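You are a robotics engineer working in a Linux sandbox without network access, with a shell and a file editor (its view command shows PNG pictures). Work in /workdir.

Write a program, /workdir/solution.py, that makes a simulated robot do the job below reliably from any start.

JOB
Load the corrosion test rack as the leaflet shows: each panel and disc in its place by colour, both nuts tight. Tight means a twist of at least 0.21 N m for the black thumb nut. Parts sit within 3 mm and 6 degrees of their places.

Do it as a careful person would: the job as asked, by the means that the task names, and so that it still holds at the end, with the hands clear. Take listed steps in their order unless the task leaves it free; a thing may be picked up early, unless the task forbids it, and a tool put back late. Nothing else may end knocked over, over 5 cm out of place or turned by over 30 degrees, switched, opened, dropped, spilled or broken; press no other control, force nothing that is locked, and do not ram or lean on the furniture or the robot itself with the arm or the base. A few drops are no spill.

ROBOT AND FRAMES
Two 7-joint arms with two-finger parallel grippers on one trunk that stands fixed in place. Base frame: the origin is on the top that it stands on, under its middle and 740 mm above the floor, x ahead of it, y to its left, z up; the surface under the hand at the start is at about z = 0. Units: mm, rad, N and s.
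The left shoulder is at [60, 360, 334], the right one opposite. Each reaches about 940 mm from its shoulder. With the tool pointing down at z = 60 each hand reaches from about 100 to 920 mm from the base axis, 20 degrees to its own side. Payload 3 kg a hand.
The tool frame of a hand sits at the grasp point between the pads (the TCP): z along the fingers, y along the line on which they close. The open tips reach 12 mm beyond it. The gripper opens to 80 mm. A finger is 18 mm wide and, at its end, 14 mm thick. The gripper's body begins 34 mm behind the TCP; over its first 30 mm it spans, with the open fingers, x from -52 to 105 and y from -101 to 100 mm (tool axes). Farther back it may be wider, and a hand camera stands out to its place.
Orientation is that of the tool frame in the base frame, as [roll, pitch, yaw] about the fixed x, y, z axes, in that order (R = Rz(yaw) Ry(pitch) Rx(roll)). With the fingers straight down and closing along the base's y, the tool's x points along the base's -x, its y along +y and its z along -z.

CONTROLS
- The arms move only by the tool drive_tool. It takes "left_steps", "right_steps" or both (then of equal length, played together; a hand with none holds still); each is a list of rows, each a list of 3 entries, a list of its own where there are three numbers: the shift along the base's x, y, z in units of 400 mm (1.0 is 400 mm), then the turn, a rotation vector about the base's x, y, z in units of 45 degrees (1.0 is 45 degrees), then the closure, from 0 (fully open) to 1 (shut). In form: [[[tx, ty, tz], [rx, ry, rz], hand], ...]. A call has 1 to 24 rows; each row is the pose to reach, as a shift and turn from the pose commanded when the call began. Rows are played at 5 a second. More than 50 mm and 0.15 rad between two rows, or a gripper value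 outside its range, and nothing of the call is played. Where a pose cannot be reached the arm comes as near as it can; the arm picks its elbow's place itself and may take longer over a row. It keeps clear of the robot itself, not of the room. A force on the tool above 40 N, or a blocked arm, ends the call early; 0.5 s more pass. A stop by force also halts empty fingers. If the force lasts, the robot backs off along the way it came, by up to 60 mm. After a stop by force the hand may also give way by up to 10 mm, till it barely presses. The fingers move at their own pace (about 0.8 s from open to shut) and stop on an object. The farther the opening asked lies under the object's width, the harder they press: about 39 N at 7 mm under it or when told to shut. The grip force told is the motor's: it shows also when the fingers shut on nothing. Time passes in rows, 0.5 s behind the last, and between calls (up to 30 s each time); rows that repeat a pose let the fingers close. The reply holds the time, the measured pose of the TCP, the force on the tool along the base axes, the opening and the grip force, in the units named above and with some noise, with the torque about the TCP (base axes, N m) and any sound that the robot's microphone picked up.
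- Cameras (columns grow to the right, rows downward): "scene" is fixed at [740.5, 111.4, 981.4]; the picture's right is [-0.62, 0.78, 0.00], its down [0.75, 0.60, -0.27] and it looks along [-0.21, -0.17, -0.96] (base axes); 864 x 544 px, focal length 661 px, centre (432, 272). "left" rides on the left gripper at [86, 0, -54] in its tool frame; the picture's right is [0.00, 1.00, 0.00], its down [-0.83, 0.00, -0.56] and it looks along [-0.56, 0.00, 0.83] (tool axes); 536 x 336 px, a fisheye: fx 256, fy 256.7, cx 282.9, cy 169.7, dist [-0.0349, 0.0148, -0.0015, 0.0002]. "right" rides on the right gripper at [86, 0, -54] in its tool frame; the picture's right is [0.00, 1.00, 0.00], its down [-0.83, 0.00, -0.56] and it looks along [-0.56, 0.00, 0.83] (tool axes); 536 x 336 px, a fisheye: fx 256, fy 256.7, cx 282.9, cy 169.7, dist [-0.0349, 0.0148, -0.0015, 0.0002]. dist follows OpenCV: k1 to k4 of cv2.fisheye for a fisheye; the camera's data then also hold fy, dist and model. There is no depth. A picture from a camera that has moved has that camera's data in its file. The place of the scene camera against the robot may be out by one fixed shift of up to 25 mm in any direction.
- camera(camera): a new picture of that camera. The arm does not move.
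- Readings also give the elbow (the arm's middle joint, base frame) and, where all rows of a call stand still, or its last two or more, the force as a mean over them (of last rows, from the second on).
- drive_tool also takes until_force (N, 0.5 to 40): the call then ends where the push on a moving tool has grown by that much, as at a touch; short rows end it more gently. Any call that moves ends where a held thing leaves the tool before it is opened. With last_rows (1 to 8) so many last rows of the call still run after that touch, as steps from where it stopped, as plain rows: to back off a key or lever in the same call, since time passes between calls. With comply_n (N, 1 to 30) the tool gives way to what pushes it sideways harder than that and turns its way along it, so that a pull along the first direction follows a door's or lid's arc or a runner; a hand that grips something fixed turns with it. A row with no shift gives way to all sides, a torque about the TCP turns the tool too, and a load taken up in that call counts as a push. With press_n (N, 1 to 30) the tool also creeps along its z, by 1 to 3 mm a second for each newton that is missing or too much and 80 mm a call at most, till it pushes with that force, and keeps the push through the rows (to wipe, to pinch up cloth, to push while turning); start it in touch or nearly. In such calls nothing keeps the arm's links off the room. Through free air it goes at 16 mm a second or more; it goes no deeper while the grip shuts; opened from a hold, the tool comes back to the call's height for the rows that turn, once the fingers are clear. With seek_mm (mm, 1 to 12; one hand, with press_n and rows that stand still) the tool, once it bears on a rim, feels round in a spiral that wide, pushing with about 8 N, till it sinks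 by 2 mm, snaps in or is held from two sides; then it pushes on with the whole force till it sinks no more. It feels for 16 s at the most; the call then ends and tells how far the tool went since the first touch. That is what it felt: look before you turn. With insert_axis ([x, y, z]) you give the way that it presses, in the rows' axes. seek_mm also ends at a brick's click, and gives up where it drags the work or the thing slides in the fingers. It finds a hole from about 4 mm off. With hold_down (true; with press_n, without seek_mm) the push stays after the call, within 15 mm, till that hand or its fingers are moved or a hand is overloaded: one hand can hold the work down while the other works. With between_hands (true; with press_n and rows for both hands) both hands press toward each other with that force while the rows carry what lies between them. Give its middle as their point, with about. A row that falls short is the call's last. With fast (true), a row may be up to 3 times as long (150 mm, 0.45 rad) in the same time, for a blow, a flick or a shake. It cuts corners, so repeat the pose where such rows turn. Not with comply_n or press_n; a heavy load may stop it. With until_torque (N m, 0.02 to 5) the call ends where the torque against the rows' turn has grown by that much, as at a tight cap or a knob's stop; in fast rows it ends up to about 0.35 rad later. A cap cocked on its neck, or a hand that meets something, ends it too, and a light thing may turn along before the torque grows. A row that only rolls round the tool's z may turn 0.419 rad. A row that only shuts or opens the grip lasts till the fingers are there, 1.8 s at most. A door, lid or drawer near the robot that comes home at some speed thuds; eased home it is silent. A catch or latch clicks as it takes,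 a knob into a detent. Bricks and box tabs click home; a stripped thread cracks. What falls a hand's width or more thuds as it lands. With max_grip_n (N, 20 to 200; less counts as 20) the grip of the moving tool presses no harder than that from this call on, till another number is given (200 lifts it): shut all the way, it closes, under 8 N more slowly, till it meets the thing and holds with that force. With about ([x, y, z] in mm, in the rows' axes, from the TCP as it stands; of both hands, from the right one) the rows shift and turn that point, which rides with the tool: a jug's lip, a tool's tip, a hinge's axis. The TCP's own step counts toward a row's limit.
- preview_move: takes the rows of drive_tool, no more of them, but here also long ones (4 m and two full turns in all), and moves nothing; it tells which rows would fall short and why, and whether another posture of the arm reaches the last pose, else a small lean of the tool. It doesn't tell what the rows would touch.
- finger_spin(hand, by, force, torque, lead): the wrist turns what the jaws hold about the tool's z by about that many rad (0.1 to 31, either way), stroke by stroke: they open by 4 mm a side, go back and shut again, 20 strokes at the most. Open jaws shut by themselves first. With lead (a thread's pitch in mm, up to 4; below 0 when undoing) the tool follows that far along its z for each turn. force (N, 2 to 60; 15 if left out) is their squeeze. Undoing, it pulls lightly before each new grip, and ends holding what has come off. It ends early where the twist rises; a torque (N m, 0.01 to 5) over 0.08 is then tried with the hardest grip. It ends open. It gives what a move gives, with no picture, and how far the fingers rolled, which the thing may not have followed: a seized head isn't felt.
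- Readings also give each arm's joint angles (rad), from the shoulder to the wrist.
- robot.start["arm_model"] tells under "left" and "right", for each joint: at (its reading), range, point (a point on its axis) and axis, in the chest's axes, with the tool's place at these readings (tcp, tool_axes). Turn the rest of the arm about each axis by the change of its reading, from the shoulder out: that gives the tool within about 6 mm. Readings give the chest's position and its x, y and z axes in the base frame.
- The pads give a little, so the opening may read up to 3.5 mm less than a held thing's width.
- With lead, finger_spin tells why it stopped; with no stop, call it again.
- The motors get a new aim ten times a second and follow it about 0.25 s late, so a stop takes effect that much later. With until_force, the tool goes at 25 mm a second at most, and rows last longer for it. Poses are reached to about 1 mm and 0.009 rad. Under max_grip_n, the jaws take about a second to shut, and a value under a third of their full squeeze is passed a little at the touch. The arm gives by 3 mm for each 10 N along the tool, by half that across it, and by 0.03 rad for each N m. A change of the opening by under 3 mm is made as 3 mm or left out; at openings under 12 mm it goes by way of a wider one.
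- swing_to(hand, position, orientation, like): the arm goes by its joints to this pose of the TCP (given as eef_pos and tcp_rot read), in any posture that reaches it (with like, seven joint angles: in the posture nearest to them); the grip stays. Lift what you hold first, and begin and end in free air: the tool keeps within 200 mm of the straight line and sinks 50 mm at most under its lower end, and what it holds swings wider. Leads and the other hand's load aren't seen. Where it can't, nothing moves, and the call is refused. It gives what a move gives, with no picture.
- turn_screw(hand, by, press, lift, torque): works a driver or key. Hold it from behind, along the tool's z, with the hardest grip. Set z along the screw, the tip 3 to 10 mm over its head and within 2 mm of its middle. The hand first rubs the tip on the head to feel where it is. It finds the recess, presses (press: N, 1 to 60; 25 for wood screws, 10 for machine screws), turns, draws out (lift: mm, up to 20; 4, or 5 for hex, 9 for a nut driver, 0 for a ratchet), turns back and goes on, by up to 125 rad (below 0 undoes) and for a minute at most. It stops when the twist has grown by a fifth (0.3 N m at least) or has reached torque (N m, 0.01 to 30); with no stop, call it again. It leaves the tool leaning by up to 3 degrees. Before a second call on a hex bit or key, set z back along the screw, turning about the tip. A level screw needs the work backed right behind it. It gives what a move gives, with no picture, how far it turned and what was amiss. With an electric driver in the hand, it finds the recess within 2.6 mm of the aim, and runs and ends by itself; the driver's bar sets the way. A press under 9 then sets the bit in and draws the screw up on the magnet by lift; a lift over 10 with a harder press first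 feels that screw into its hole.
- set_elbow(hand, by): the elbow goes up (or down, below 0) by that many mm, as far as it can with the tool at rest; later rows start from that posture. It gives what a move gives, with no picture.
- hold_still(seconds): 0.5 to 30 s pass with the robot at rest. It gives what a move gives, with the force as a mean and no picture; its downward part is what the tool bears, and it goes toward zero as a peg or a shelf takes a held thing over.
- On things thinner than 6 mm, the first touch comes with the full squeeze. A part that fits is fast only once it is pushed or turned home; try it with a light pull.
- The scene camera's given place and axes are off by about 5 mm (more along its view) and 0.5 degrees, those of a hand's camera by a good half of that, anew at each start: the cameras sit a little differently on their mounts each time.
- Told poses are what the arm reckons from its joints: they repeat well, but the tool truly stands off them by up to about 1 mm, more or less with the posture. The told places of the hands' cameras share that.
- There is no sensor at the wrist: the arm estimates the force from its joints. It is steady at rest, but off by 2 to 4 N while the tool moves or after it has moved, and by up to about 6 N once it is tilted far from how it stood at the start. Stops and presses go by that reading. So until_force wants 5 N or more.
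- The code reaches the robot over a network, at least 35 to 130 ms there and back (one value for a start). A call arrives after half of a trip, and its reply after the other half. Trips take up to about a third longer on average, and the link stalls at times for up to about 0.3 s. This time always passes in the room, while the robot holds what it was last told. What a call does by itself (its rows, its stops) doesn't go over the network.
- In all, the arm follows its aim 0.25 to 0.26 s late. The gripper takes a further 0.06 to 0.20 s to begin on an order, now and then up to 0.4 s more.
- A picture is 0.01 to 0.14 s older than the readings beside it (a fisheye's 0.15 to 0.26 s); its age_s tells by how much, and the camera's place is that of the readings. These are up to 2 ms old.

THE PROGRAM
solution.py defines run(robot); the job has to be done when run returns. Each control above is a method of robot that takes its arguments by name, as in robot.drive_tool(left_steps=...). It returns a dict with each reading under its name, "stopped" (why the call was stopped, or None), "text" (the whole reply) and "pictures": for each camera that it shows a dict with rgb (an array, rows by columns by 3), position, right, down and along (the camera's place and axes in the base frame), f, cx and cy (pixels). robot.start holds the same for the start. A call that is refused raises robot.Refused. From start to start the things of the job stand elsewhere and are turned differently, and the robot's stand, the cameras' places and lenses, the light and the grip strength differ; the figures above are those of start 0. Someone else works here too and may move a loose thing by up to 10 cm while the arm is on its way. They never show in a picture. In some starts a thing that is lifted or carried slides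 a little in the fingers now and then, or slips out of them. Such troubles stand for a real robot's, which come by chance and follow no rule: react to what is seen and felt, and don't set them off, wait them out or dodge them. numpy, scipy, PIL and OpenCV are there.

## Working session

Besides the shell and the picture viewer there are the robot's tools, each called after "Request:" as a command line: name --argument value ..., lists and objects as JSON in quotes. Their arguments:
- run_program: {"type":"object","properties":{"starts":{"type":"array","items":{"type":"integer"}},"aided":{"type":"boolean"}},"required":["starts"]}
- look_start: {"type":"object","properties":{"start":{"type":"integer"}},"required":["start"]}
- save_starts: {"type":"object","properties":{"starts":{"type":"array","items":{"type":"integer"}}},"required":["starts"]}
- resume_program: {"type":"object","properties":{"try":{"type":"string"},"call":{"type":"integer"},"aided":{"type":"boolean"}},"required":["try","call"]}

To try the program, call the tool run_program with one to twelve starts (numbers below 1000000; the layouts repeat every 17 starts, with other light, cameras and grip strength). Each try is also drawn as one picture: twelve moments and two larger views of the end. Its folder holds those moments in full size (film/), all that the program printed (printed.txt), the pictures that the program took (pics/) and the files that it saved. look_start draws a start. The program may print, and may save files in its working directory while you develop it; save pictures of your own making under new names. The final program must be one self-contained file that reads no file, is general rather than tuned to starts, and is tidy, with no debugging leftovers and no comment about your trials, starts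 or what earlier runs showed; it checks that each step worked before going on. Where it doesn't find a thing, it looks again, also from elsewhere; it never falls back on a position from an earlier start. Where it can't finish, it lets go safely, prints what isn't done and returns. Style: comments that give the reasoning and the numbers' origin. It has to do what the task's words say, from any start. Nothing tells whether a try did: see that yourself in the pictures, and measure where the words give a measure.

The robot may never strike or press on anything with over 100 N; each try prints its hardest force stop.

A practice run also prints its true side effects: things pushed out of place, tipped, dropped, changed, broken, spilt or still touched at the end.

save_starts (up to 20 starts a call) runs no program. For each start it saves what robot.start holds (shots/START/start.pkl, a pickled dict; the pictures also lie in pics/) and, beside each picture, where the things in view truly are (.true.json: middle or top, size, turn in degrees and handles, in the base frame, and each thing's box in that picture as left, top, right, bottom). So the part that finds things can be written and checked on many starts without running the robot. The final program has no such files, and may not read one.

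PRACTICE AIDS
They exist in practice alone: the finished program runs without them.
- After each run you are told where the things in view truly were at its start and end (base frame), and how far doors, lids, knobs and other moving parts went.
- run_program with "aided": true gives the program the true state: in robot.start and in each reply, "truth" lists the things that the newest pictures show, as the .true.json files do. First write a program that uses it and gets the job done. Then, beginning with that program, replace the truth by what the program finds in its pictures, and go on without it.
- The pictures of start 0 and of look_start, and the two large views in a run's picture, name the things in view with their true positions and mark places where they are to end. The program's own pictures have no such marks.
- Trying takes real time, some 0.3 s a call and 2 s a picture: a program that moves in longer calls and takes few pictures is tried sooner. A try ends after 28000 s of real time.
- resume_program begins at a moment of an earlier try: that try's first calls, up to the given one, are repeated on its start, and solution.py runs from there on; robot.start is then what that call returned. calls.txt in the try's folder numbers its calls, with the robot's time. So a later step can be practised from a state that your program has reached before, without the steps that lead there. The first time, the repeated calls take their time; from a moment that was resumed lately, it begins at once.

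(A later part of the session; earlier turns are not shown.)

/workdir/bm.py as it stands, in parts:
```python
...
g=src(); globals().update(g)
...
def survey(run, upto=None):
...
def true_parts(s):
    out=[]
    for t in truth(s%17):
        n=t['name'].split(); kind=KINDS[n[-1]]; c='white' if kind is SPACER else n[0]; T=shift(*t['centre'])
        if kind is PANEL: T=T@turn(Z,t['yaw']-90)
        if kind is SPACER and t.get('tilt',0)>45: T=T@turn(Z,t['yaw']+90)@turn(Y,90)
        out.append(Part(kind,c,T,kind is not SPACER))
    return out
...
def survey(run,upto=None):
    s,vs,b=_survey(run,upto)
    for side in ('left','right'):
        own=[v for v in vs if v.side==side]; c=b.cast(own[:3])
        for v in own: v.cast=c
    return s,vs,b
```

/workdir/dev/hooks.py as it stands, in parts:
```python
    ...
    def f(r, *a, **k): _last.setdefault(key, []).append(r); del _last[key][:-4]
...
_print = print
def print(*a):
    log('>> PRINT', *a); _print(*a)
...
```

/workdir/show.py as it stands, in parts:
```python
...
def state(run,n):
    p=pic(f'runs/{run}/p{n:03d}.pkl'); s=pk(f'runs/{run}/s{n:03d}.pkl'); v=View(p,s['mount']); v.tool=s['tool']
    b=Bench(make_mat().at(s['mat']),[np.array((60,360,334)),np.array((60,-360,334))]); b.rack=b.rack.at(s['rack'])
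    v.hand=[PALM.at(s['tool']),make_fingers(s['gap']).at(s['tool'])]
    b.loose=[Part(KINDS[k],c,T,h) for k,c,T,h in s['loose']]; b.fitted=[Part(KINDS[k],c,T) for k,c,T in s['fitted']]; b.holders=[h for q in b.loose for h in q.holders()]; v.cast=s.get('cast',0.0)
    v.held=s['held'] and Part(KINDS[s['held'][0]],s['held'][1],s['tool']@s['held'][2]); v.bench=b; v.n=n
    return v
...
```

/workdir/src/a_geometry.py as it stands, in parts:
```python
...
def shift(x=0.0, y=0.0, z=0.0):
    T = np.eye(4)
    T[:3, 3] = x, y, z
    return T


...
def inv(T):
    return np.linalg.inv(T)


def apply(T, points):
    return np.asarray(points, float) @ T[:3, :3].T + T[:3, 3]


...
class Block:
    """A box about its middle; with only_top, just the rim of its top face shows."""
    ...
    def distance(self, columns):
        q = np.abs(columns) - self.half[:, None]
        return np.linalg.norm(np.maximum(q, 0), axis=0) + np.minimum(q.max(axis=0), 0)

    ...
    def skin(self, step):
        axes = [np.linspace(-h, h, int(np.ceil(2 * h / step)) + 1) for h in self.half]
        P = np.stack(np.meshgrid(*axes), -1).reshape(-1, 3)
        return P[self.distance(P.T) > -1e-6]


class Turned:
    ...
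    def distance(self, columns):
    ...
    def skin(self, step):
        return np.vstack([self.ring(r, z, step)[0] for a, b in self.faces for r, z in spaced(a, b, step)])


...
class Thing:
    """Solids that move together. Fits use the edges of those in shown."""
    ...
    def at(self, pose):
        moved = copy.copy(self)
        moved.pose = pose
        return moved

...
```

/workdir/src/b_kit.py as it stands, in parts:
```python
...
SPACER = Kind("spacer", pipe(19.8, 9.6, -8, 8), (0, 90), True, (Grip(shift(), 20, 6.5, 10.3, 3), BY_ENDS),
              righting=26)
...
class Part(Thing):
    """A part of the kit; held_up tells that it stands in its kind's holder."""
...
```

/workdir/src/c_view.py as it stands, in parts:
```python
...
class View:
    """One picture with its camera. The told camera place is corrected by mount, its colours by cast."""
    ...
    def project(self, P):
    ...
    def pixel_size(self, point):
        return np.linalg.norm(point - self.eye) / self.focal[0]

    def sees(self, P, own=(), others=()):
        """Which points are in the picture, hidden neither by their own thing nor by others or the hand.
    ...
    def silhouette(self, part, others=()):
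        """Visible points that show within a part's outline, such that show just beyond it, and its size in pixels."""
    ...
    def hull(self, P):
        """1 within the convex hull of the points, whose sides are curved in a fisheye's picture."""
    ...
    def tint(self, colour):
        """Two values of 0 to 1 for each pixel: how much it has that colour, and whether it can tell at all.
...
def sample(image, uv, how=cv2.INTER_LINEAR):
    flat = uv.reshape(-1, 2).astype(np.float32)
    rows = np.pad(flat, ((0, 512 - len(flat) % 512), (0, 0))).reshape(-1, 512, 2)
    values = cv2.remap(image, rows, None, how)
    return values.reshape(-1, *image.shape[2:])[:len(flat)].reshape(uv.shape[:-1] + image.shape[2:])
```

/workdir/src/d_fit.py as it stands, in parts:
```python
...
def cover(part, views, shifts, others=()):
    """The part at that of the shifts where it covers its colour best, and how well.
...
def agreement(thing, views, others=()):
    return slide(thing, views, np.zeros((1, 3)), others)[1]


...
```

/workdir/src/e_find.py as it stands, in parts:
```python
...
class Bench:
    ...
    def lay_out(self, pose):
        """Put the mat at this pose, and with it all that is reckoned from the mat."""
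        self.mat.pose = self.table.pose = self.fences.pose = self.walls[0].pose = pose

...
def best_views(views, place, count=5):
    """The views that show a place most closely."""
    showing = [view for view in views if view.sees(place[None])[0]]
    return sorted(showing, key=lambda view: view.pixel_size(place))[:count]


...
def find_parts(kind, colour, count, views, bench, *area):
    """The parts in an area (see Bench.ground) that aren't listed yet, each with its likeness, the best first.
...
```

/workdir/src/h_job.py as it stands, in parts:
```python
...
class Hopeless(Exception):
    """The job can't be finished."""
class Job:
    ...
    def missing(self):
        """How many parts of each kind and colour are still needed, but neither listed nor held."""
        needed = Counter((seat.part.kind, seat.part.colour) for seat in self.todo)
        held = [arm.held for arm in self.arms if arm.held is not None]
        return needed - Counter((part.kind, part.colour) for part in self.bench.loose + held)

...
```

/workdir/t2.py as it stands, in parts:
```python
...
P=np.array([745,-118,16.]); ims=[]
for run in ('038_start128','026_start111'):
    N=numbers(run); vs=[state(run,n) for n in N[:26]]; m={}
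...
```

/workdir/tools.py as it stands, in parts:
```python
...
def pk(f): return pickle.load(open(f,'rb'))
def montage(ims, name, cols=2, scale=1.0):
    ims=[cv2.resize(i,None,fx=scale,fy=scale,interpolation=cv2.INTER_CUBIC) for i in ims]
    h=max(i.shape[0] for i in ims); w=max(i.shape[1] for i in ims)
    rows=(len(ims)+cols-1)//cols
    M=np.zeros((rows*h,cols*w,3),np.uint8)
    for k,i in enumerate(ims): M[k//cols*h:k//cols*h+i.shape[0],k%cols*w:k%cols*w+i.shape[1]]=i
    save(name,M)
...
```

```bash
cd /workdir && cat > t3.py <<'EOF'
from bm import *
ims=[]
for run in ('038_start128','038_start119','038_start120','038_start121','038_start122','038_start130'):
    s,vs,b=survey(run); st=pk(f'runs/{run}/s{sorted(int(f.split("/s")[-1][:-4]) for f in glob.glob(f"runs/{run}/s[0-9]*.pkl"))[30]:03d}.pkl'); mat=st['mat']
    P=apply(mat,(140,-300,8)); v=best_views(vs,P)[0]
    U,V=np.meshgrid(np.arange(100,180,0.25),np.arange(-380,-220,0.25),indexing='ij')
    im=sample(v.rgb,v.project(apply(mat,np.dstack([U,V,0*U+8]))),cv2.INTER_CUBIC).copy()
    for a in range(-380,-220,20): x=int((a+380)*4); im[::6,x]=(255,255,0); cv2.putText(im,str(a),(x+2,12),0,0.4,(255,255,0),1)
    for a in range(100,180,10): y=int((a-100)*4); im[y,::6]=(255,255,0); cv2.putText(im,str(a),(2,y+12),0,0.4,(255,255,0),1)
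    cv2.putText(im,run,(400,40),0,0.6,(255,0,0),1); ims.append(im)
montage(ims,'m.png',2,1)
EOF
python3 t3.py; cat dev/log.py dev/hooks.py | head -120
```

```text
import pickle, time, os
_LOG = open('log.txt', 'w', buffering=1) if os.path.basename(os.getcwd()) != 'workdir' else None
def log(*a):
    _LOG.write(" ".join(map(str, a)) + "\n") if _LOG else None
class Spy:
    def __init__(s, robot):
        s._r = robot; s.start = robot.start; s.Refused = robot.Refused; s.n = 0; s.gaps = {}; s.truth = robot.start.get('truth'); s.t = 0
    def __getattr__(s, name):
        f = getattr(s._r, name)
        def call(**kw):
            s.n += 1
            try: r = f(**kw)
            except s.Refused as e:
                log(f'#{s.n} {name} REFUSED', e); raise
            if r.get('truth'): s.truth = r['truth']
            s.t = r.get('t', s.t)
            if name == 'camera':
                p = dict(r['pictures'][kw['camera']]); p['truth'] = r.get('truth'); p['gap'] = getattr(s, 'gaps', {}).get(kw['camera']); p['side'] = kw['camera']
                p['jpg'] = cv2.imencode('.png', p.pop('rgb'))[1]
                pickle.dump(p, open(f'p{s.n:03d}.pkl', 'wb')); log(f'#{s.n} camera {kw["camera"]}')
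                return r
            if 'left_finger_gap' in r: s.gaps = {k: r[k + '_finger_gap'] for k in ('left', 'right')}
            h = kw.get('hand') or ('left' if 'left_steps' in kw else 'right')
            o = ' '.join(f'{k}={np.round(v, 2).tolist() if not isinstance(v, (str, bool)) else v}' for k, v in kw.items() if not k.endswith('_steps') and k != 'hand')
            if h + '_eef_pos' in r:
                extra = {k: v for k, v in r.items() if (not k.startswith(('left', 'right', 'chest', 'stop')) and k not in ('t', 'text', 'pictures', 'truth', 'stopped'))}
                why = (r["stopped"] or "").split("; the commanded")[0].replace('the force on the tool changed by as much as was asked', 'TOUCH').replace(f' ({h} hand)', '')
                log(f'#{s.n} t{r["t"]:.0f} {name[:5]} {h[0]} n{len(kw.get(h + "_steps", []))} {o} p{r[h + "_eef_pos"]} F{r[h + "_contact_force"]} T{r[h + "_torque"][2]} q{[round(x, 1) for x in r[h + "_joint angles"]]} gap{r[h + "_finger_gap"]}/{r[h + "_gripper_force"]:.0f} {why} {extra or ""}')
            elif 'fall short' in r['text']: log(f'#{s.n} {name} {r["text"][:160]}')
            return r
        return call
def fmt(T):
    return f'[{T[0,3]:.1f} {T[1,3]:.1f} {T[2,3]:.1f}] z[{T[0,2]:.2f} {T[1,2]:.2f} {T[2,2]:.2f}] h{heading(T[:3,0]):.1f}'
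def ftw(t): return f'{t[:3].round(2)} {np.degrees(t[3:]).round(2)}'


import traceback
def _wrap(owner, name, after):
    f = getattr(owner, name) if not isinstance(owner, dict) else owner[name]
    def g(*a, **k):
        t = time.process_time()
        try: r = f(*a, **k)
        except (Mishap, Hopeless) as e:
            log(f'>> {name} raised {e}'); raise
        try: after(r, time.process_time() - t, *a, **k)
        except Exception: log(traceback.format_exc())
        return r
    if isinstance(owner, dict): owner[name] = g
    else: setattr(owner, name, g)
def _p(p): return None if p is None else f'{p.name} {fmt(p.pose)}' + (' H' if getattr(p, 'held_up', 0) else '')
def _th(job, arm):
    T = [t for t in (job.robot.truth or []) if arm.held.kind.name in t['name']]
    c = apply(arm.pose, arm.held.place)
    if not T: return ''
    t = min(T, key=lambda t: np.linalg.norm(np.array(t['centre']) - c))
    return f"TRUE held {apply(inv(arm.pose), t['centre']).round(1)} tilt {t.get('tilt')}" if np.linalg.norm(np.array(t['centre']) - c) < 20 else ''
_G = globals(); _last = {}
def _keep(key):
    def f(r, *a, **k): _last.setdefault(key, []).append(r); del _last[key][:-4]
    return f
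_wrap(_G, 'likeness', _keep('like')); _wrap(_G, 'agreement', _keep('agree'))
_L = lambda k, n: ' '.join(f'{x:.2f}' for x in _last.get(k, [])[-n:])
_wrap(_G, 'find_parts', lambda r, t, kind, colour, *a, **k: log(f'>> find {colour} {kind.name} {t:.0f}s', '; '.join(f'{l:.2f} {p.place.round().astype(int).tolist()} t{p.tilt:.0f}' + 'H' * p.held_up for p, l in r if l > 0.3 or p is r[0][0])))
_wrap(_G, 'find_flat', lambda r, t, *a, **k: log(f'>> flat {t:.0f}s', _p(r[0]), round(r[1], 2)))
_wrap(_G, 'calibrate', lambda r, t, *a, **k: log('>> mount', ftw(twist_to(np.eye(4), r[0])), _p(r[1])))
_wrap(Job, 'inspect', lambda r, t, job, part, *a: log('>> inspect', _p(part), '->', _p(r)))
_wrap(Job, 'pick', lambda r, t, job, part, seat: log(f'>> NO PLAN {t:.0f}s', _p(part)) if r is None else log(f'>> PICKED {t:.0f}s', _p(part), r[0].side, 'stage', r[1], 'held', fmt(r[0].held.pose)))
_wrap(Job, 'sight', lambda r, t, job, arm: log('>> sight', fmt(arm.held.pose), 'agree', _L('agree', 3), r, _p(job.bench.rack), _th(job, arm)))
_wrap(Job, 'standing', lambda r, t, job, seat, views: views and log('>> SEATED', seat.name, len(views), ftw(twist_to(job.bench.rack.pose @ seat.settled.pose, r[0].pose)), _L('like', 2), r[2]))
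_wrap(Job, 'recognise', lambda r, t, job, part, views, listed: log('>> recognise', _p(part), '->', fmt(r.pose), _L('like', 1)))
_wrap(Job, 'lower', lambda r, t, job, arm, seat, *a: log('>> LOWER', seat.name, r))
_wrap(Job, 'hand_over', lambda r, t, job, arm: log('>> HANDED', r.side, fmt(r.held.pose)))
_wrap(Job, 'wrench', lambda r, t, job, arm, *a: log('>> twist', round(r, 2)))
_wrap(_G, 'lean', lambda r, t, *a: log(f'>> lean {t:.0f}s', _p(r[0]), round(r[1], 2)))
_wrap(_G, 'gaping', lambda r, t, *a: log('>> gaping', round(r, 2), _L('agree', 2)))
_wrap(Job, 'set_down', lambda r, t, job, arm, *s: log('>> SET DOWN', _p(job.bench.loose[0])))
_look = Job.look
def _look2(job, arm):
    v = _look(job, arm); b = job.bench
    pickle.dump(dict(mount=arm.mount, cast=arm.cast, holders=[(h.name, h.pose) for h in b.holders], tool=arm.pose, gap=arm.gap, mat=b.mat.pose, rack=b.rack.pose, held=None if arm.held is None else (arm.held.kind.name, arm.held.colour, arm.held.pose),
                     loose=[(p.kind.name, p.colour, p.pose, p.held_up) for p in b.loose], fitted=[(p.kind.name, p.colour, p.pose) for p in b.fitted]), open(f's{job.robot.n:03d}.pkl', 'wb'))
    return v
Job.look = _look2
_print = print
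def print(*a):
    log('>> PRINT', *a); _print(*a)
_run = run
def run(robot):
    try: _run(Spy(robot))
    except Exception:
        log(traceback.format_exc()); _print(traceback.format_exc()[-700:])
_jobrun = Job.run
def _jobrun2(job):
    try: _jobrun(job)
    except (Hopeless, Mishap): raise
    except Exception:
        log(traceback.format_exc()); raise
Job.run = _jobrun2
```

View /workdir/v/m.png

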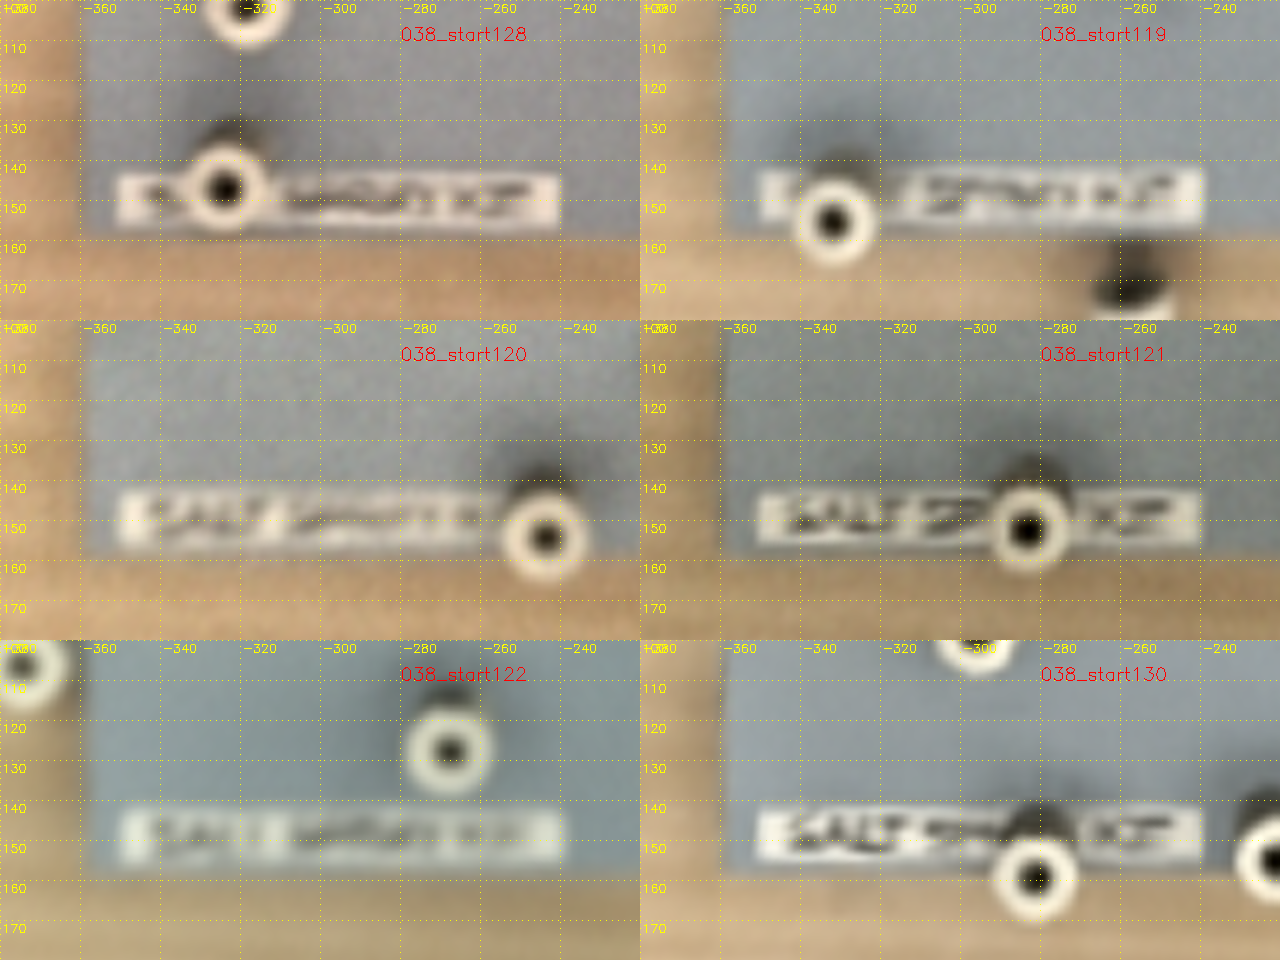

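```bash
cd /workdir && cat > exp/e40.py <<'EOF'


def _only_survey(job):
    job.survey()
    _print('missing', [(k.name, c, n) for (k, c), n in job.missing().items()])
    raise Hopeless('survey only')
Job.run = _only_survey
Job.leave = lambda job: None
EOF
cat build.sh; ./build.sh dev/log.py dev/hooks.py exp/e40.py
```

```text
#!/bin/bash
# usage: build.sh [extra files]
cd /workdir; cat src/*.py "$@" > solution.py; python3 -m py_compile solution.py
```

Request:
run_program --starts '[145]'

```text
start 145: the program ran to its end; ended at 325 s after 133 calls; force stops 0; side effects: none; picture: runs/040_start145/film.png
truly, at the start (base frame, mm): steel disc middle [573.0, -199.0, 20.0], turned 135.0 degrees; nylon spacer middle [710.0, -146.0, 16.0], turned 44.0 degrees; copper disc middle [567.0, -298.0, 20.0], turned 135.0 degrees; nylon spacer middle [761.0, -212.0, 8.0], turned 77.0 degrees; brass disc middle [474.0, -205.0, 20.0], turned 135.0 degrees; nylon spacer middle [745.0, -118.0, 16.0], turned 79.0 degrees; steel disc middle [620.0, -245.0, 20.0], turned 135.0 degrees; nylon spacer middle [569.0, -371.0, 8.0], turned -25.0 degrees; copper disc middle [527.0, -152.0, 20.0], turned 135.0 degrees; nylon spacer middle [705.0, -199.0, 16.0], turned 48.0 degrees; brass disc middle [520.0, -252.0, 20.0], turned 135.0 degrees; nylon spacer middle [673.0, -295.0, 8.0], turned 8.0 degrees; red scribed panel middle [131.0, 131.0, 48.0], turned 135.0 degrees; white scribed panel middle [244.0, 124.0, 48.0], turned 135.0 degrees; blue scribed panel middle [191.0, 71.0, 48.0], turned 135.0 degrees; green scribed panel middle [184.0, 184.0, 48.0], turned 135.0 degrees
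truly, at the end (base frame, mm): steel disc middle [573.0, -199.0, 20.0], turned 135.0 degrees; nylon spacer middle [710.0, -146.0, 16.0], turned 44.0 degrees; copper disc middle [567.0, -298.0, 20.0], turned 135.0 degrees; nylon spacer middle [761.0, -212.0, 8.0], turned 77.0 degrees; brass disc middle [474.0, -205.0, 20.0], turned 135.0 degrees; nylon spacer middle [745.0, -118.0, 16.0], turned 79.0 degrees; steel disc middle [620.0, -245.0, 20.0], turned 135.0 degrees; nylon spacer middle [569.0, -371.0, 8.0], turned -25.0 degrees; copper disc middle [527.0, -152.0, 20.0], turned 135.0 degrees; nylon spacer middle [705.0, -199.0, 16.0], turned 48.0 degrees; brass disc middle [520.0, -252.0, 20.0], turned 135.0 degrees; nylon spacer middle [673.0, -295.0, 8.0], turned 8.0 degrees; red scribed panel middle [131.0, 131.0, 48.0], turned 135.0 degrees; white scribed panel middle [244.0, 124.0, 48.0], turned 135.0 degrees; blue scribed panel middle [191.0, 71.0, 48.0], turned 135.0 degrees; green scribed panel middle [184.0, 184.0, 48.0], turned 135.0 degrees
missing []
Stopped: survey only. Not done: red panel in slot 1, white panel in slot 2, blue panel in slot 3, green panel in slot 4, steel disc on stud 1, copper disc on stud 2, white spacer on stud 1, white spacer on stud 2, brass disc on stud 1, steel disc on stud 2, white spacer on stud 1, white spacer on stud 2, copper disc on stud 1, brass disc on stud 2, white spacer on stud 1, white spacer on stud 2, black nut on stud 1, black nut on stud 2, tube in the socket, funnel on the tube.
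```

```bash
cd /workdir && ./build.sh && grep '>>' runs/040_start145/log.txt | cut -c1-260; wc -l runs/039_start145/calls.txt; head -3 runs/039_start145/calls.txt | cut -c1-200; grep -n camera runs/039_start145/calls.txt | head -40 | cut -c1-60 | tr '\n' ' '; echo; grep -n camera runs/040_start145/calls.txt | head -40 | cut -c1-60 | tr '\n' ' '
```

```text
>> flat 2s rack [392.5 -16.6 0.0] z[0.00 0.00 1.00] h44.7 0.55
>> mount [-1.59  1.32  4.88] [ 0.65  0.24 -0.02] rack [392.3 -17.9 -0.2] z[-0.00 -0.00 1.00] h44.8
>> mount [1.75 3.13 2.06] [ 0.01 -0.1   0.69] rack [392.0 -18.7 -0.2] z[-0.00 0.00 1.00] h44.5
>> flat 1s mat [421.0 10.7 0.0] z[0.00 0.00 1.00] h44.7 0.63
>> find red panel 3s 0.70 [131, 132, 47] t0H
>> find blue panel 3s 0.71 [190, 71, 48] t0H
>> find green panel 3s 0.70 [184, 185, 48] t0H
>> find orange funnel 40s 0.70 [324, 305, 46] t1
>> find orange funnel 4s 0.70 [322, 305, 45] t0
>> inspect orange funnel [323.8 305.0 45.7] z[-0.01 -0.00 1.00] h-0.0 -> orange funnel [322.1 304.7 45.3] z[-0.01 -0.00 1.00] h-0.0
>> find copper disc 2s 0.73 [526, -153, 20] t0H; 0.71 [566, -299, 19] t0H
>> find brass disc 2s 0.76 [473, -206, 20] t0H; 0.75 [520, -252, 20] t0H
>> find white tube 19s 0.68 [311, 161, 54] t0
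>> find white tube 3s 0.72 [310, 160, 54] t0
>> gaping 0.94 0.76 0.78
>> inspect white tube [311.2 160.8 53.7] z[0.00 -0.00 1.00] h-0.0 -> white tube [310.1 159.7 53.6] z[0.00 0.00 1.00] h-0.0
>> find white panel 5s 0.63 [245, 124, 48] t0H
>> find white cup 1s 0.68 [330, 202, 24] t0
>> lean 2s white spacer [316.4 162.8 17.9] z[0.11 -0.20 0.97] h-67.4 0.47
>> lean 1s white spacer [748.1 -119.9 18.7] z[-0.45 0.01 0.89] h157.2 0.37
>> find white spacer 11s 0.69 [710, -147, 16] t0; 0.63 [760, -214, 8] t0; 0.62 [672, -296, 8] t0; 0.61 [567, -371, 8] t0; 0.60 [704, -200, 16] t0; 0.42 [318, 161, 18] t90; 0.37 [748, -120, 19] t27
>> lean 1s white spacer [319.4 161.9 21.6] z[-0.30 -0.28 0.91] h-157.5 0.3
>> find white spacer 1s 0.30 [319, 162, 22] t24
>> inspect white spacer [318.2 160.8 18.2] z[0.99 0.12 -0.00] h-176.6 -> None
>> lean 1s white spacer [757.1 -124.2 23.2] z[0.56 0.77 0.29] h69.2 0.22
>> lean 1s white spacer [746.9 -114.6 18.4] z[-0.28 -0.52 0.81] h-112.8 0.26
>> find white spacer 2s 0.26 [747, -115, 18] t36
>> inspect white spacer [748.1 -119.9 18.7] z[-0.45 0.01 0.89] h157.2 -> None
>> lean 1s white spacer [708.6 -69.1 18.5] z[0.49 0.82 0.30] h68.6 0.17
>> find white spacer 1s 0.21 [709, -65, 18] t90
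>> inspect white spacer [707.2 -68.2 17.9] z[0.67 0.74 -0.00] h-132.8 -> None
>> find black nut 11s 0.81 [517, 131, 16] t0; 0.78 [612, 66, 9] t0; 0.40 [624, -233, 21] t90; 0.40 [360, 71, 39] t90
>> find black nut 1s 0.77 [516, 130, 16] t0
>> inspect black nut [517.3 130.8 16.2] z[-0.00 0.00 1.00] h0.0 -> black nut [515.9 130.4 16.1] z[-0.00 0.00 1.00] h0.0
>> find black nut 1s 0.71 [611, 66, 8] t0
>> inspect black nut [612.2 66.0 8.6] z[0.00 0.00 1.00] h-0.0 -> black nut [611.3 66.3 8.0] z[-0.00 -0.00 1.00] h-0.0
>> find steel disc 3s 0.78 [619, -246, 19] t0H; 0.76 [573, -200, 20] t0H; 0.40 [324, 201, 11] t0; 0.33 [755, -122, 10] t0
>> lean 2s white spacer [315.9 163.6 17.0] z[0.14 -0.13 0.98] h-67.0 0.55
>> lean 2s white spacer [260.9 108.6 17.7] z[-0.21 -0.10 0.97] h-135.4 0.38
>> find white spacer 9s 0.50 [318, 160, 18] t90; 0.32 [761, -126, 18] t90; 0.31 [743, -107, 18] t90
>> lean 1s white spacer [317.3 163.6 18.2] z[-0.61 0.33 0.72] h157.4 0.3
>> find white spacer 1s 
>> inspect white spacer [318.2 159.8 18.2] z[0.99 0.12 -0.00] h-176.1 -> None
>> lean 1s white spacer [757.5 -124.6 23.0] z[0.45 0.84 0.29] h68.5 0.19
>> find white spacer 1s 
>> inspect white spacer [761.0 -125.8 17.8] z[-0.92 0.40 0.00] h157.5 -> None
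>> lean 1s white spacer [746.1 -113.8 19.4] z[-0.19 -0.59 0.79] h-112.3 0.21
>> lean 1s white spacer [738.4 -104.9 26.2] z[0.81 0.44 0.38] h22.5 0.08
>> find white spacer 2s 0.35 [745, -118, 16] t0
>> inspect white spacer [742.7 -107.1 17.9] z[-0.35 0.94 -0.00] h-52.8 -> white spacer [744.7 -118.0 15.5] z[0.00 0.00 1.00] h-0.0
>> PRINT Stopped: survey only. Not done: red panel in slot 1, white panel in slot 2, blue panel in slot 3, green panel in slot 4, steel disc on stud 1, copper disc on stud 2, white spacer on stud 1, white spacer on stud 2, brass disc on stud 1, steel disc on s
595 runs/039_start145/calls.txt
1 4.5 s drive_tool
2 4.6 s preview_move
3 7.5 s drive_tool
4:4 7.6 s camera 7:7 10.1 s camera 10:10 12.5 s camera 13:13 16.4 s camera 16:16 20.6 s camera 19:19 24.9 s camera 26:26 41.5 s camera 29:29 44.0 s camera 32:32 46.4 s camera 36:36 53.0 s camera 39:39 57.3 s camera 42:42 61.6 s camera 45:45 95.3 s camera 50:50 103.4 s camera 54:54 133.2 s camera 59:59 141.6 s camera 62:62 162.7 s camera 65:65 167.6 s camera 69:69 177.2 s camera 73:73 183.8 s camera 77:77 205.3 s camera 80:80 210.2 s camera 83:83 215.7 s camera 86:86 220.6 s camera 91:91 234.6 s camera 94:94 237.1 s camera 97:97 239.6 s camera 103:103 254.7 s camera 106:106 256.6 s camera 109:109 258.7 s camera 112:112 269.0 s camera 115:115 273.9 s camera 120:120 284.7 s camera 123:123 289.6 s camera 126:126 295.4 s camera 129:129 300.2 s camera 133:133 308.3 s camera 136:136 310.8 s camera 139:139 313.3 s camera 144:144 323.4 s camera 
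4:4 7.9 s camera 7:7 10.4 s camera 10:10 12.9 s camera 13:13 17.1 s camera 16:16 21.4 s camera 19:19 25.6 s camera 26:26 42.3 s camera 29:29 44.8 s camera 32:32 47.3 s camera 36:36 53.9 s camera 39:39 58.2 s camera 42:42 62.5 s camera 45:45 96.3 s camera 50:50 104.8 s camera 54:54 139.1 s camera 58:58 145.8 s camera 61:61 170.7 s camera 64:64 175.6 s camera 68:68 185.4 s camera 72:72 191.9 s camera 75:75 198.8 s camera 78:78 203.7 s camera 83:83 227.4 s camera 86:86 232.3 s camera 89:89 238.1 s camera 92:92 243.0 s camera 96:96 257.0 s camera 99:99 259.5 s camera 102:102 262.0 s camera 107:107 276.1 s camera 110:110 278.0 s camera 113:113 280.1 s camera 116:116 292.9 s camera 119:119 297.8 s camera 124:124 309.4 s camera 127:127 314.3 s camera 130:130 320.5 s camera 133:133 325.4 s camera 
```

```bash
cd /workdir && cat > t2.py <<'EOF'
from show import *
P=np.array([745,-118,16.]); ims=[]
run='040_start145'
for n in (4,7,10,72,75,78,124,127,130,133,96,99):
    v=state(run,n); ref=state(run,72); v.cast=ref.cast; v.bench=ref.bench; v.pose=v.told@inv(ref.told)@ref.pose
    if not v.sees(P[None])[0]: continue
    uv=v.project(P); s=v.pixel_size(P); r=40/s
    M=np.array([[110/r,0,110-uv[0]*110/r],[0,110/r,110-uv[1]*110/r]])
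    a=cv2.warpAffine(v.rgb,M,(220,220),flags=cv2.INTER_CUBIC); t=v.tint('white'); t=(np.dstack([t[...,0],t[...,0],0.5*t[...,0]+0.5*(1-t[...,1])])*255).astype(np.uint8)
    a=np.vstack([a,cv2.warpAffine(t,M,(220,220))]); cv2.putText(a,f'{run[-3:]}:{v.n}',(3,15),0,0.5,(255,0,0),1); ims.append(a)
    p=Part(SPACER,'white',shift(744.5,-118.3,16)); print(n,round(agreement(p,[v]),2),round(cover(p,[v],np.zeros((1,3)))[1],2))
montage(ims,'m.png',6,1)
EOF
python3 t2.py
```

```text
4 0.6 0.25
7 0.55 0.23
10 0.52 0.49
72 0.57 0.25
75 0.64 0.21
78 0.65 0.48
124 0.56 0.33
127 0.63 0.25
130 0.62 0.3
133 0.59 0.35
96 0.51 0.24
99 0.59 0.19
```

View /workdir/v/m.png

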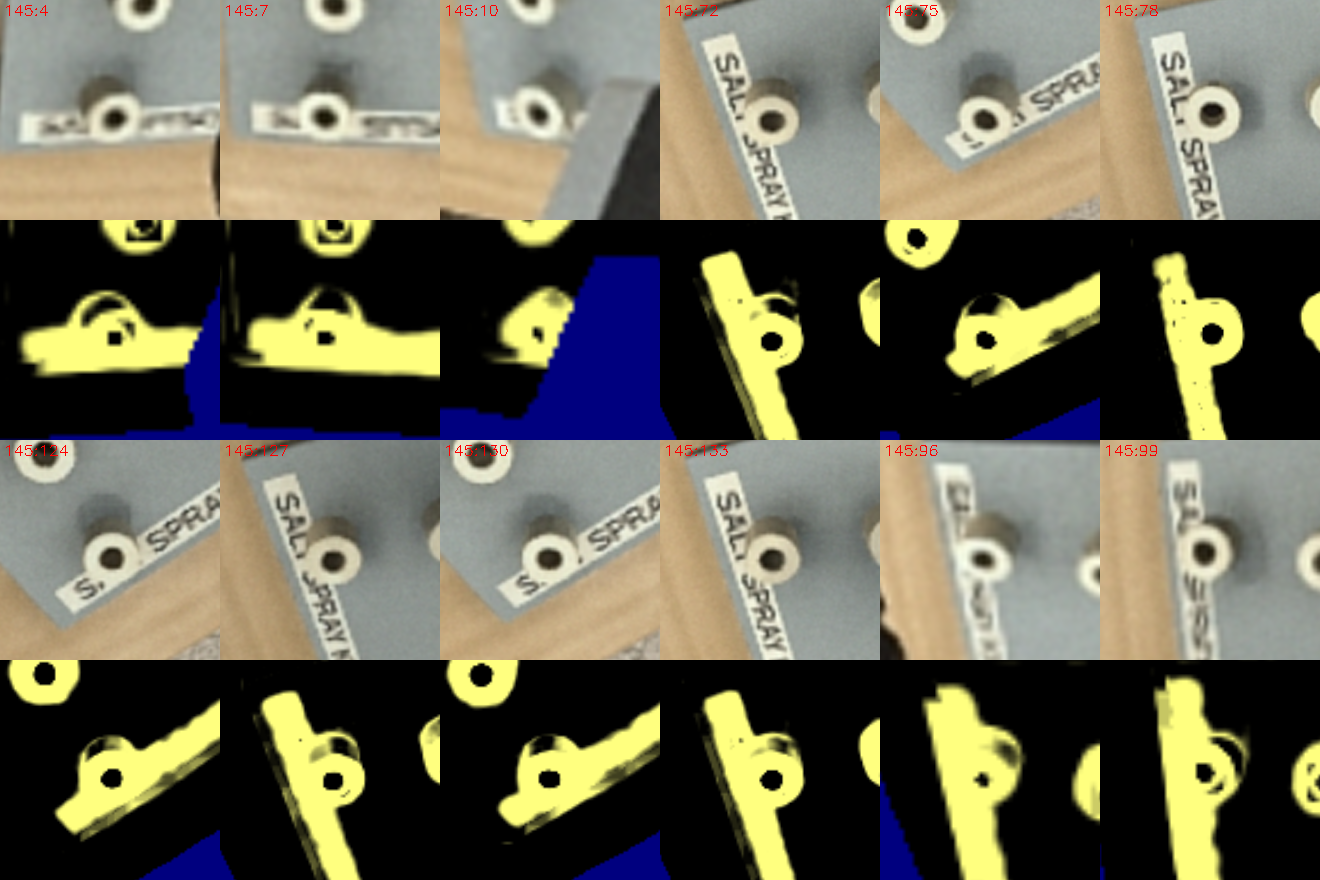

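```bash
cd /workdir && nproc && cat > b5.py <<'EOF'
# label variants: likeness of true spacers near the label and of false ones
import sys
from bm import *
from multiprocessing import Pool
cv2.setNumThreads(1)
LABEL=Block((15,111,0.1),shift(149.5,-295.5,8))
tint0=View.tint
def label_mask(v,grow):
    k=('lab',grow)
    if k not in v.cache:
        m=v.hull(apply(v.bench.mat.pose@LABEL.at,LABEL.skin(12))); v.cache[k]=cv2.dilate(m,np.ones((grow,grow))).astype(np.float32)
    return v.cache[k]
MODE=[0]
def tint(v,c):
    t=tint0(v,c); m=MODE[0]
    if m==0: return t
    k=('t',c,m)
    if k not in v.cache:
        grow,keep={1:(5,0),2:(3,0),3:(3,0.25)}[m]
        v.cache[k]=t*(1-(1-keep)*label_mask(v,grow))[...,None]
    return v.cache[k]
View.tint=tint
def one(run):
    s,vs,b=survey(run); N=sorted(int(f.split("/s")[-1][:-4]) for f in glob.glob(f"runs/{run}/s[0-9]*.pkl")); b.lay_out(pk(f'runs/{run}/s{N[min(20,len(N)-1)]:03d}.pkl')['mat'])
    T=[p for p in true_parts(s) if p.kind is SPACER]; lab=Thing('l',[LABEL],b.mat.pose)
    near=[p for p in T if lab.distance(p.place*[1,1,0]+8*Z)<22]; out=[]
    for m in MODES:
        MODE[0]=m
        r=find_parts(SPACER,'white',6,vs,b)
        tr=[max([l for p,l in r if np.linalg.norm(p.place-q.place)<4 and abs(p.tilt-q.tilt)<8],default=0) for q in near]
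        fa=max([l for p,l in r if min(np.linalg.norm(p.place-q.place) for q in T)>4 and lab.distance(p.place*[1,1,0]+8*Z)<22],default=0)
        out.append(' '.join(f'{x:.2f}' for x in tr)+f' /{fa:.2f}')
    return f'{run} L{s%17} u{[int(apply(inv(b.mat.pose),q.place)[0]) for q in near]} '+' | '.join(out)
MODES=(0,1,2,3)
if __name__=='__main__':
    runs=[r.split('/')[-1] for p in sys.argv[1:] for r in sorted(glob.glob(f'runs/{p}_start*'))]
    with Pool(int(os.cpu_count())) as pool:
        for o in pool.imap(one,runs): print(o,flush=True)
EOF
OMP_NUM_THREADS=1 OPENBLAS_NUM_THREADS=1 timeout 570 python3 b5.py 040 038
```

```text
2
040_start145 L9 u[139] 0.00 /0.37 | 0.00 /0.00 | 0.00 /0.00 | 0.00 /0.00
038_start119 L0 u[146] 0.59 /0.00 | 0.00 /0.00 | 0.00 /0.00 | 0.00 /0.00
038_start120 L1 u[146] 0.60 /0.23 | 0.00 /0.00 | 0.00 /0.00 | 0.00 /0.00
038_start121 L2 u[145] 0.34 /0.30 | 0.00 /0.00 | 0.00 /0.00 | 0.00 /0.00
038_start122 L3 u[120] 0.54 /0.21 | 0.55 /0.00 | 0.55 /0.00 | 0.55 /0.00
038_start124 L5 u[132] 0.49 /0.26 | 0.57 /0.00 | 0.57 /0.00 | 0.57 /0.00
038_start126 L7 u[171, 152] 0.00 0.55 /0.51 | 0.61 0.00 /0.00 | 0.60 0.00 /0.00 | 0.57 0.00 /0.00
038_start128 L9 u[139] 0.45 /0.22 | 0.00 /0.00 | 0.00 /0.00 | 0.00 /0.00
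038_start129 L10 u[155, 151] 0.53 0.53 /0.00 | 0.53 0.53 /0.00 | 0.53 0.53 /0.00 | 0.53 0.53 /0.00
038_start130 L11 u[147, 151] 0.60 0.61 /0.23 | 0.60 0.00 /0.00 | 0.60 0.61 /0.00 | 0.60 0.61 /0.00
038_start131 L12 u[141] 0.41 /0.29 | 0.00 /0.00 | 0.00 /0.00 | 0.00 /0.00
038_start132 L13 u[]  /0.00 |  /0.00 |  /0.00 |  /0.00
038_start133 L14 u[]  /0.29 |  /0.00 |  /0.00 |  /0.00
```

```bash
cd /workdir && cat > b5.py <<'EOF'
# label variants: likeness of true spacers near the label and of false ones
import sys
from bm import *
from multiprocessing import Pool
cv2.setNumThreads(1)
LABEL=Block((15,111,0.1),shift(149.5,-295.5,8))
def masked(v,c,keep):
    k=('t',c,keep)
    if k not in v.cache:
        m=v.hull(apply(v.bench.mat.pose@LABEL.at,LABEL.skin(12))); m=cv2.dilate(m,np.ones((3,3))).astype(np.float32)
        v.cache[k]=v.tint(c)*(1-(1-keep)*m)[...,None]
    return v.cache[k]
MODE=[0]
def cover(part, views, shifts, others=()):
    sums = np.zeros((2, len(shifts), 2))
    for view in views:
        *zones, size = view.silhouette(part, others)
        for total, P, keep in zip(sums, zones, MODE[0]):
            total += size * sample(masked(view,part.colour,keep), view.project(P + shifts[:, None])).sum(1)
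    within, beyond = sums[..., 0] / (sums[..., 1] + [[300], [150]])
    best = (within - beyond).argmax()
    return part.at(shift(*shifts[best]) @ part.pose), within[best] - beyond[best]
g['cover']=cover
def one(run):
    s,vs,b=survey(run); N=sorted(int(f.split("/s")[-1][:-4]) for f in glob.glob(f"runs/{run}/s[0-9]*.pkl")); b.lay_out(pk(f'runs/{run}/s{N[min(20,len(N)-1)]:03d}.pkl')['mat'])
    T=[p for p in true_parts(s) if p.kind is SPACER]; lab=Thing('l',[LABEL],b.mat.pose)
    near=[p for p in T if lab.distance(p.place*[1,1,0]+8*Z)<22]; out=[]
    for m in MODES:
        MODE[0]=m
        r=find_parts(SPACER,'white',max(1,len(near)),vs,b,apply(b.mat.pose,(149,-295,8)),85)
        tr=[max([l for p,l in r if np.linalg.norm(p.place-q.place)<4 and abs(p.tilt-q.tilt)<8],default=0) for q in near]
        fa=max([l for p,l in r if min(np.linalg.norm(p.place-q.place)+100*(abs(p.tilt-q.tilt)>8) for q in T)>4 and lab.distance(p.place*[1,1,0]+8*Z)<22],default=0)
        out.append(' '.join(f'{x:.2f}' for x in tr)+f' /{fa:.2f}')
    return f'{run} L{s%17} u{[int(apply(inv(b.mat.pose),q.place)[0]) for q in near]} '+' | '.join(out)
MODES=((1,1),(1,0),(0.5,0),(0.25,0),(0.25,0.25))
if __name__=='__main__':
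    runs=[r.split('/')[-1] for p in sys.argv[1:] for r in sorted(glob.glob(f'runs/{p}_start*'))]
    with Pool(int(os.cpu_count())) as pool:
        for o in pool.imap(one,runs): print(o,flush=True)
EOF
OMP_NUM_THREADS=1 OPENBLAS_NUM_THREADS=1 timeout 570 python3 b5.py 040 038 036
```

```text
040_start145 L9 u[139] 0.35 /0.25 | 0.61 /0.38 | 0.61 /0.41 | 0.56 /0.30 | 0.42 /0.00
038_start119 L0 u[146] 0.59 /0.00 | 0.59 /0.31 | 0.59 /0.21 | 0.59 /0.00 | 0.59 /0.00
038_start120 L1 u[146] 0.60 /0.21 | 0.61 /0.40 | 0.61 /0.33 | 0.61 /0.21 | 0.61 /0.00
038_start121 L2 u[145] 0.34 /0.30 | 0.57 /0.39 | 0.57 /0.39 | 0.57 /0.42 | 0.46 /0.25
038_start122 L3 u[120] 0.55 /0.21 | 0.55 /0.34 | 0.55 /0.27 | 0.55 /0.00 | 0.55 /0.00
038_start124 L5 u[132] 0.49 /0.26 | 0.57 /0.43 | 0.57 /0.41 | 0.57 /0.29 | 0.57 /0.22
038_start126 L7 u[171, 152] 0.00 0.55 /0.51 | 0.60 0.62 /0.43 | 0.00 0.62 /0.60 | 0.60 0.56 /0.32 | 0.57 0.50 /0.25
038_start128 L9 u[139] 0.45 /0.22 | 0.61 /0.43 | 0.61 /0.36 | 0.61 /0.24 | 0.56 /0.00
038_start129 L10 u[155, 151] 0.53 0.53 /0.00 | 0.53 0.53 /0.32 | 0.53 0.53 /0.34 | 0.53 0.53 /0.30 | 0.53 0.53 /0.25
038_start130 L11 u[147, 151] 0.60 0.61 /0.24 | 0.60 0.61 /0.35 | 0.60 0.61 /0.31 | 0.60 0.61 /0.00 | 0.60 0.61 /0.00
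038_start131 L12 u[141] 0.41 /0.26 | 0.61 /0.40 | 0.61 /0.40 | 0.61 /0.28 | 0.54 /0.00
038_start132 L13 u[]  /0.22 |  /0.36 |  /0.33 |  /0.24 |  /0.00
038_start133 L14 u[]  /0.23 |  /0.41 |  /0.37 |  /0.27 |  /0.21
036_start102 L0 u[144, 177] 0.64 0.58 /0.00 | 0.64 0.58 /0.33 | 0.64 0.58 /0.26 | 0.64 0.58 /0.00 | 0.64 0.58 /0.00
036_start103 L1 u[145] 0.66 /0.22 | 0.66 /0.46 | 0.66 /0.41 | 0.66 /0.30 | 0.66 /0.23
036_start104 L2 u[143] 0.44 /0.23 | 0.59 /0.41 | 0.59 /0.42 | 0.59 /0.28 | 0.54 /0.00
036_start105 L3 u[]  /0.33 |  /0.45 |  /0.37 |  /0.21 |  /0.00
036_start107 L5 u[132] 0.54 /0.27 | 0.65 /0.42 | 0.65 /0.39 | 0.65 /0.26 | 0.65 /0.00
036_start113 L11 u[146, 150] 0.58 0.61 /0.23 | 0.58 0.61 /0.35 | 0.58 0.61 /0.34 | 0.58 0.61 /0.21 | 0.58 0.61 /0.00
036_start115 L13 u[]  /0.30 |  /0.36 |  /0.30 |  /0.22 |  /0.00
036_start116 L14 u[]  /0.31 |  /0.48 |  /0.41 |  /0.24 |  /0.00
036_start117 L15 u[173] 0.57 /0.00 | 0.60 /0.31 | 0.60 /0.23 | 0.60 /0.00 | 0.59 /0.00
036_start123 L4 u[143, 148] 0.55 0.53 /0.00 | 0.55 0.53 /0.35 | 0.55 0.53 /0.30 | 0.55 0.53 /0.24 | 0.55 0.53 /0.00
036_start125 L6 u[132] 0.61 /0.00 | 0.61 /0.32 | 0.61 /0.22 | 0.61 /0.00 | 0.61 /0.00
036_start127 L8 u[142] 0.43 /0.26 | 0.62 /0.43 | 0.62 /0.40 | 0.62 /0.41 | 0.59 /0.00
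```

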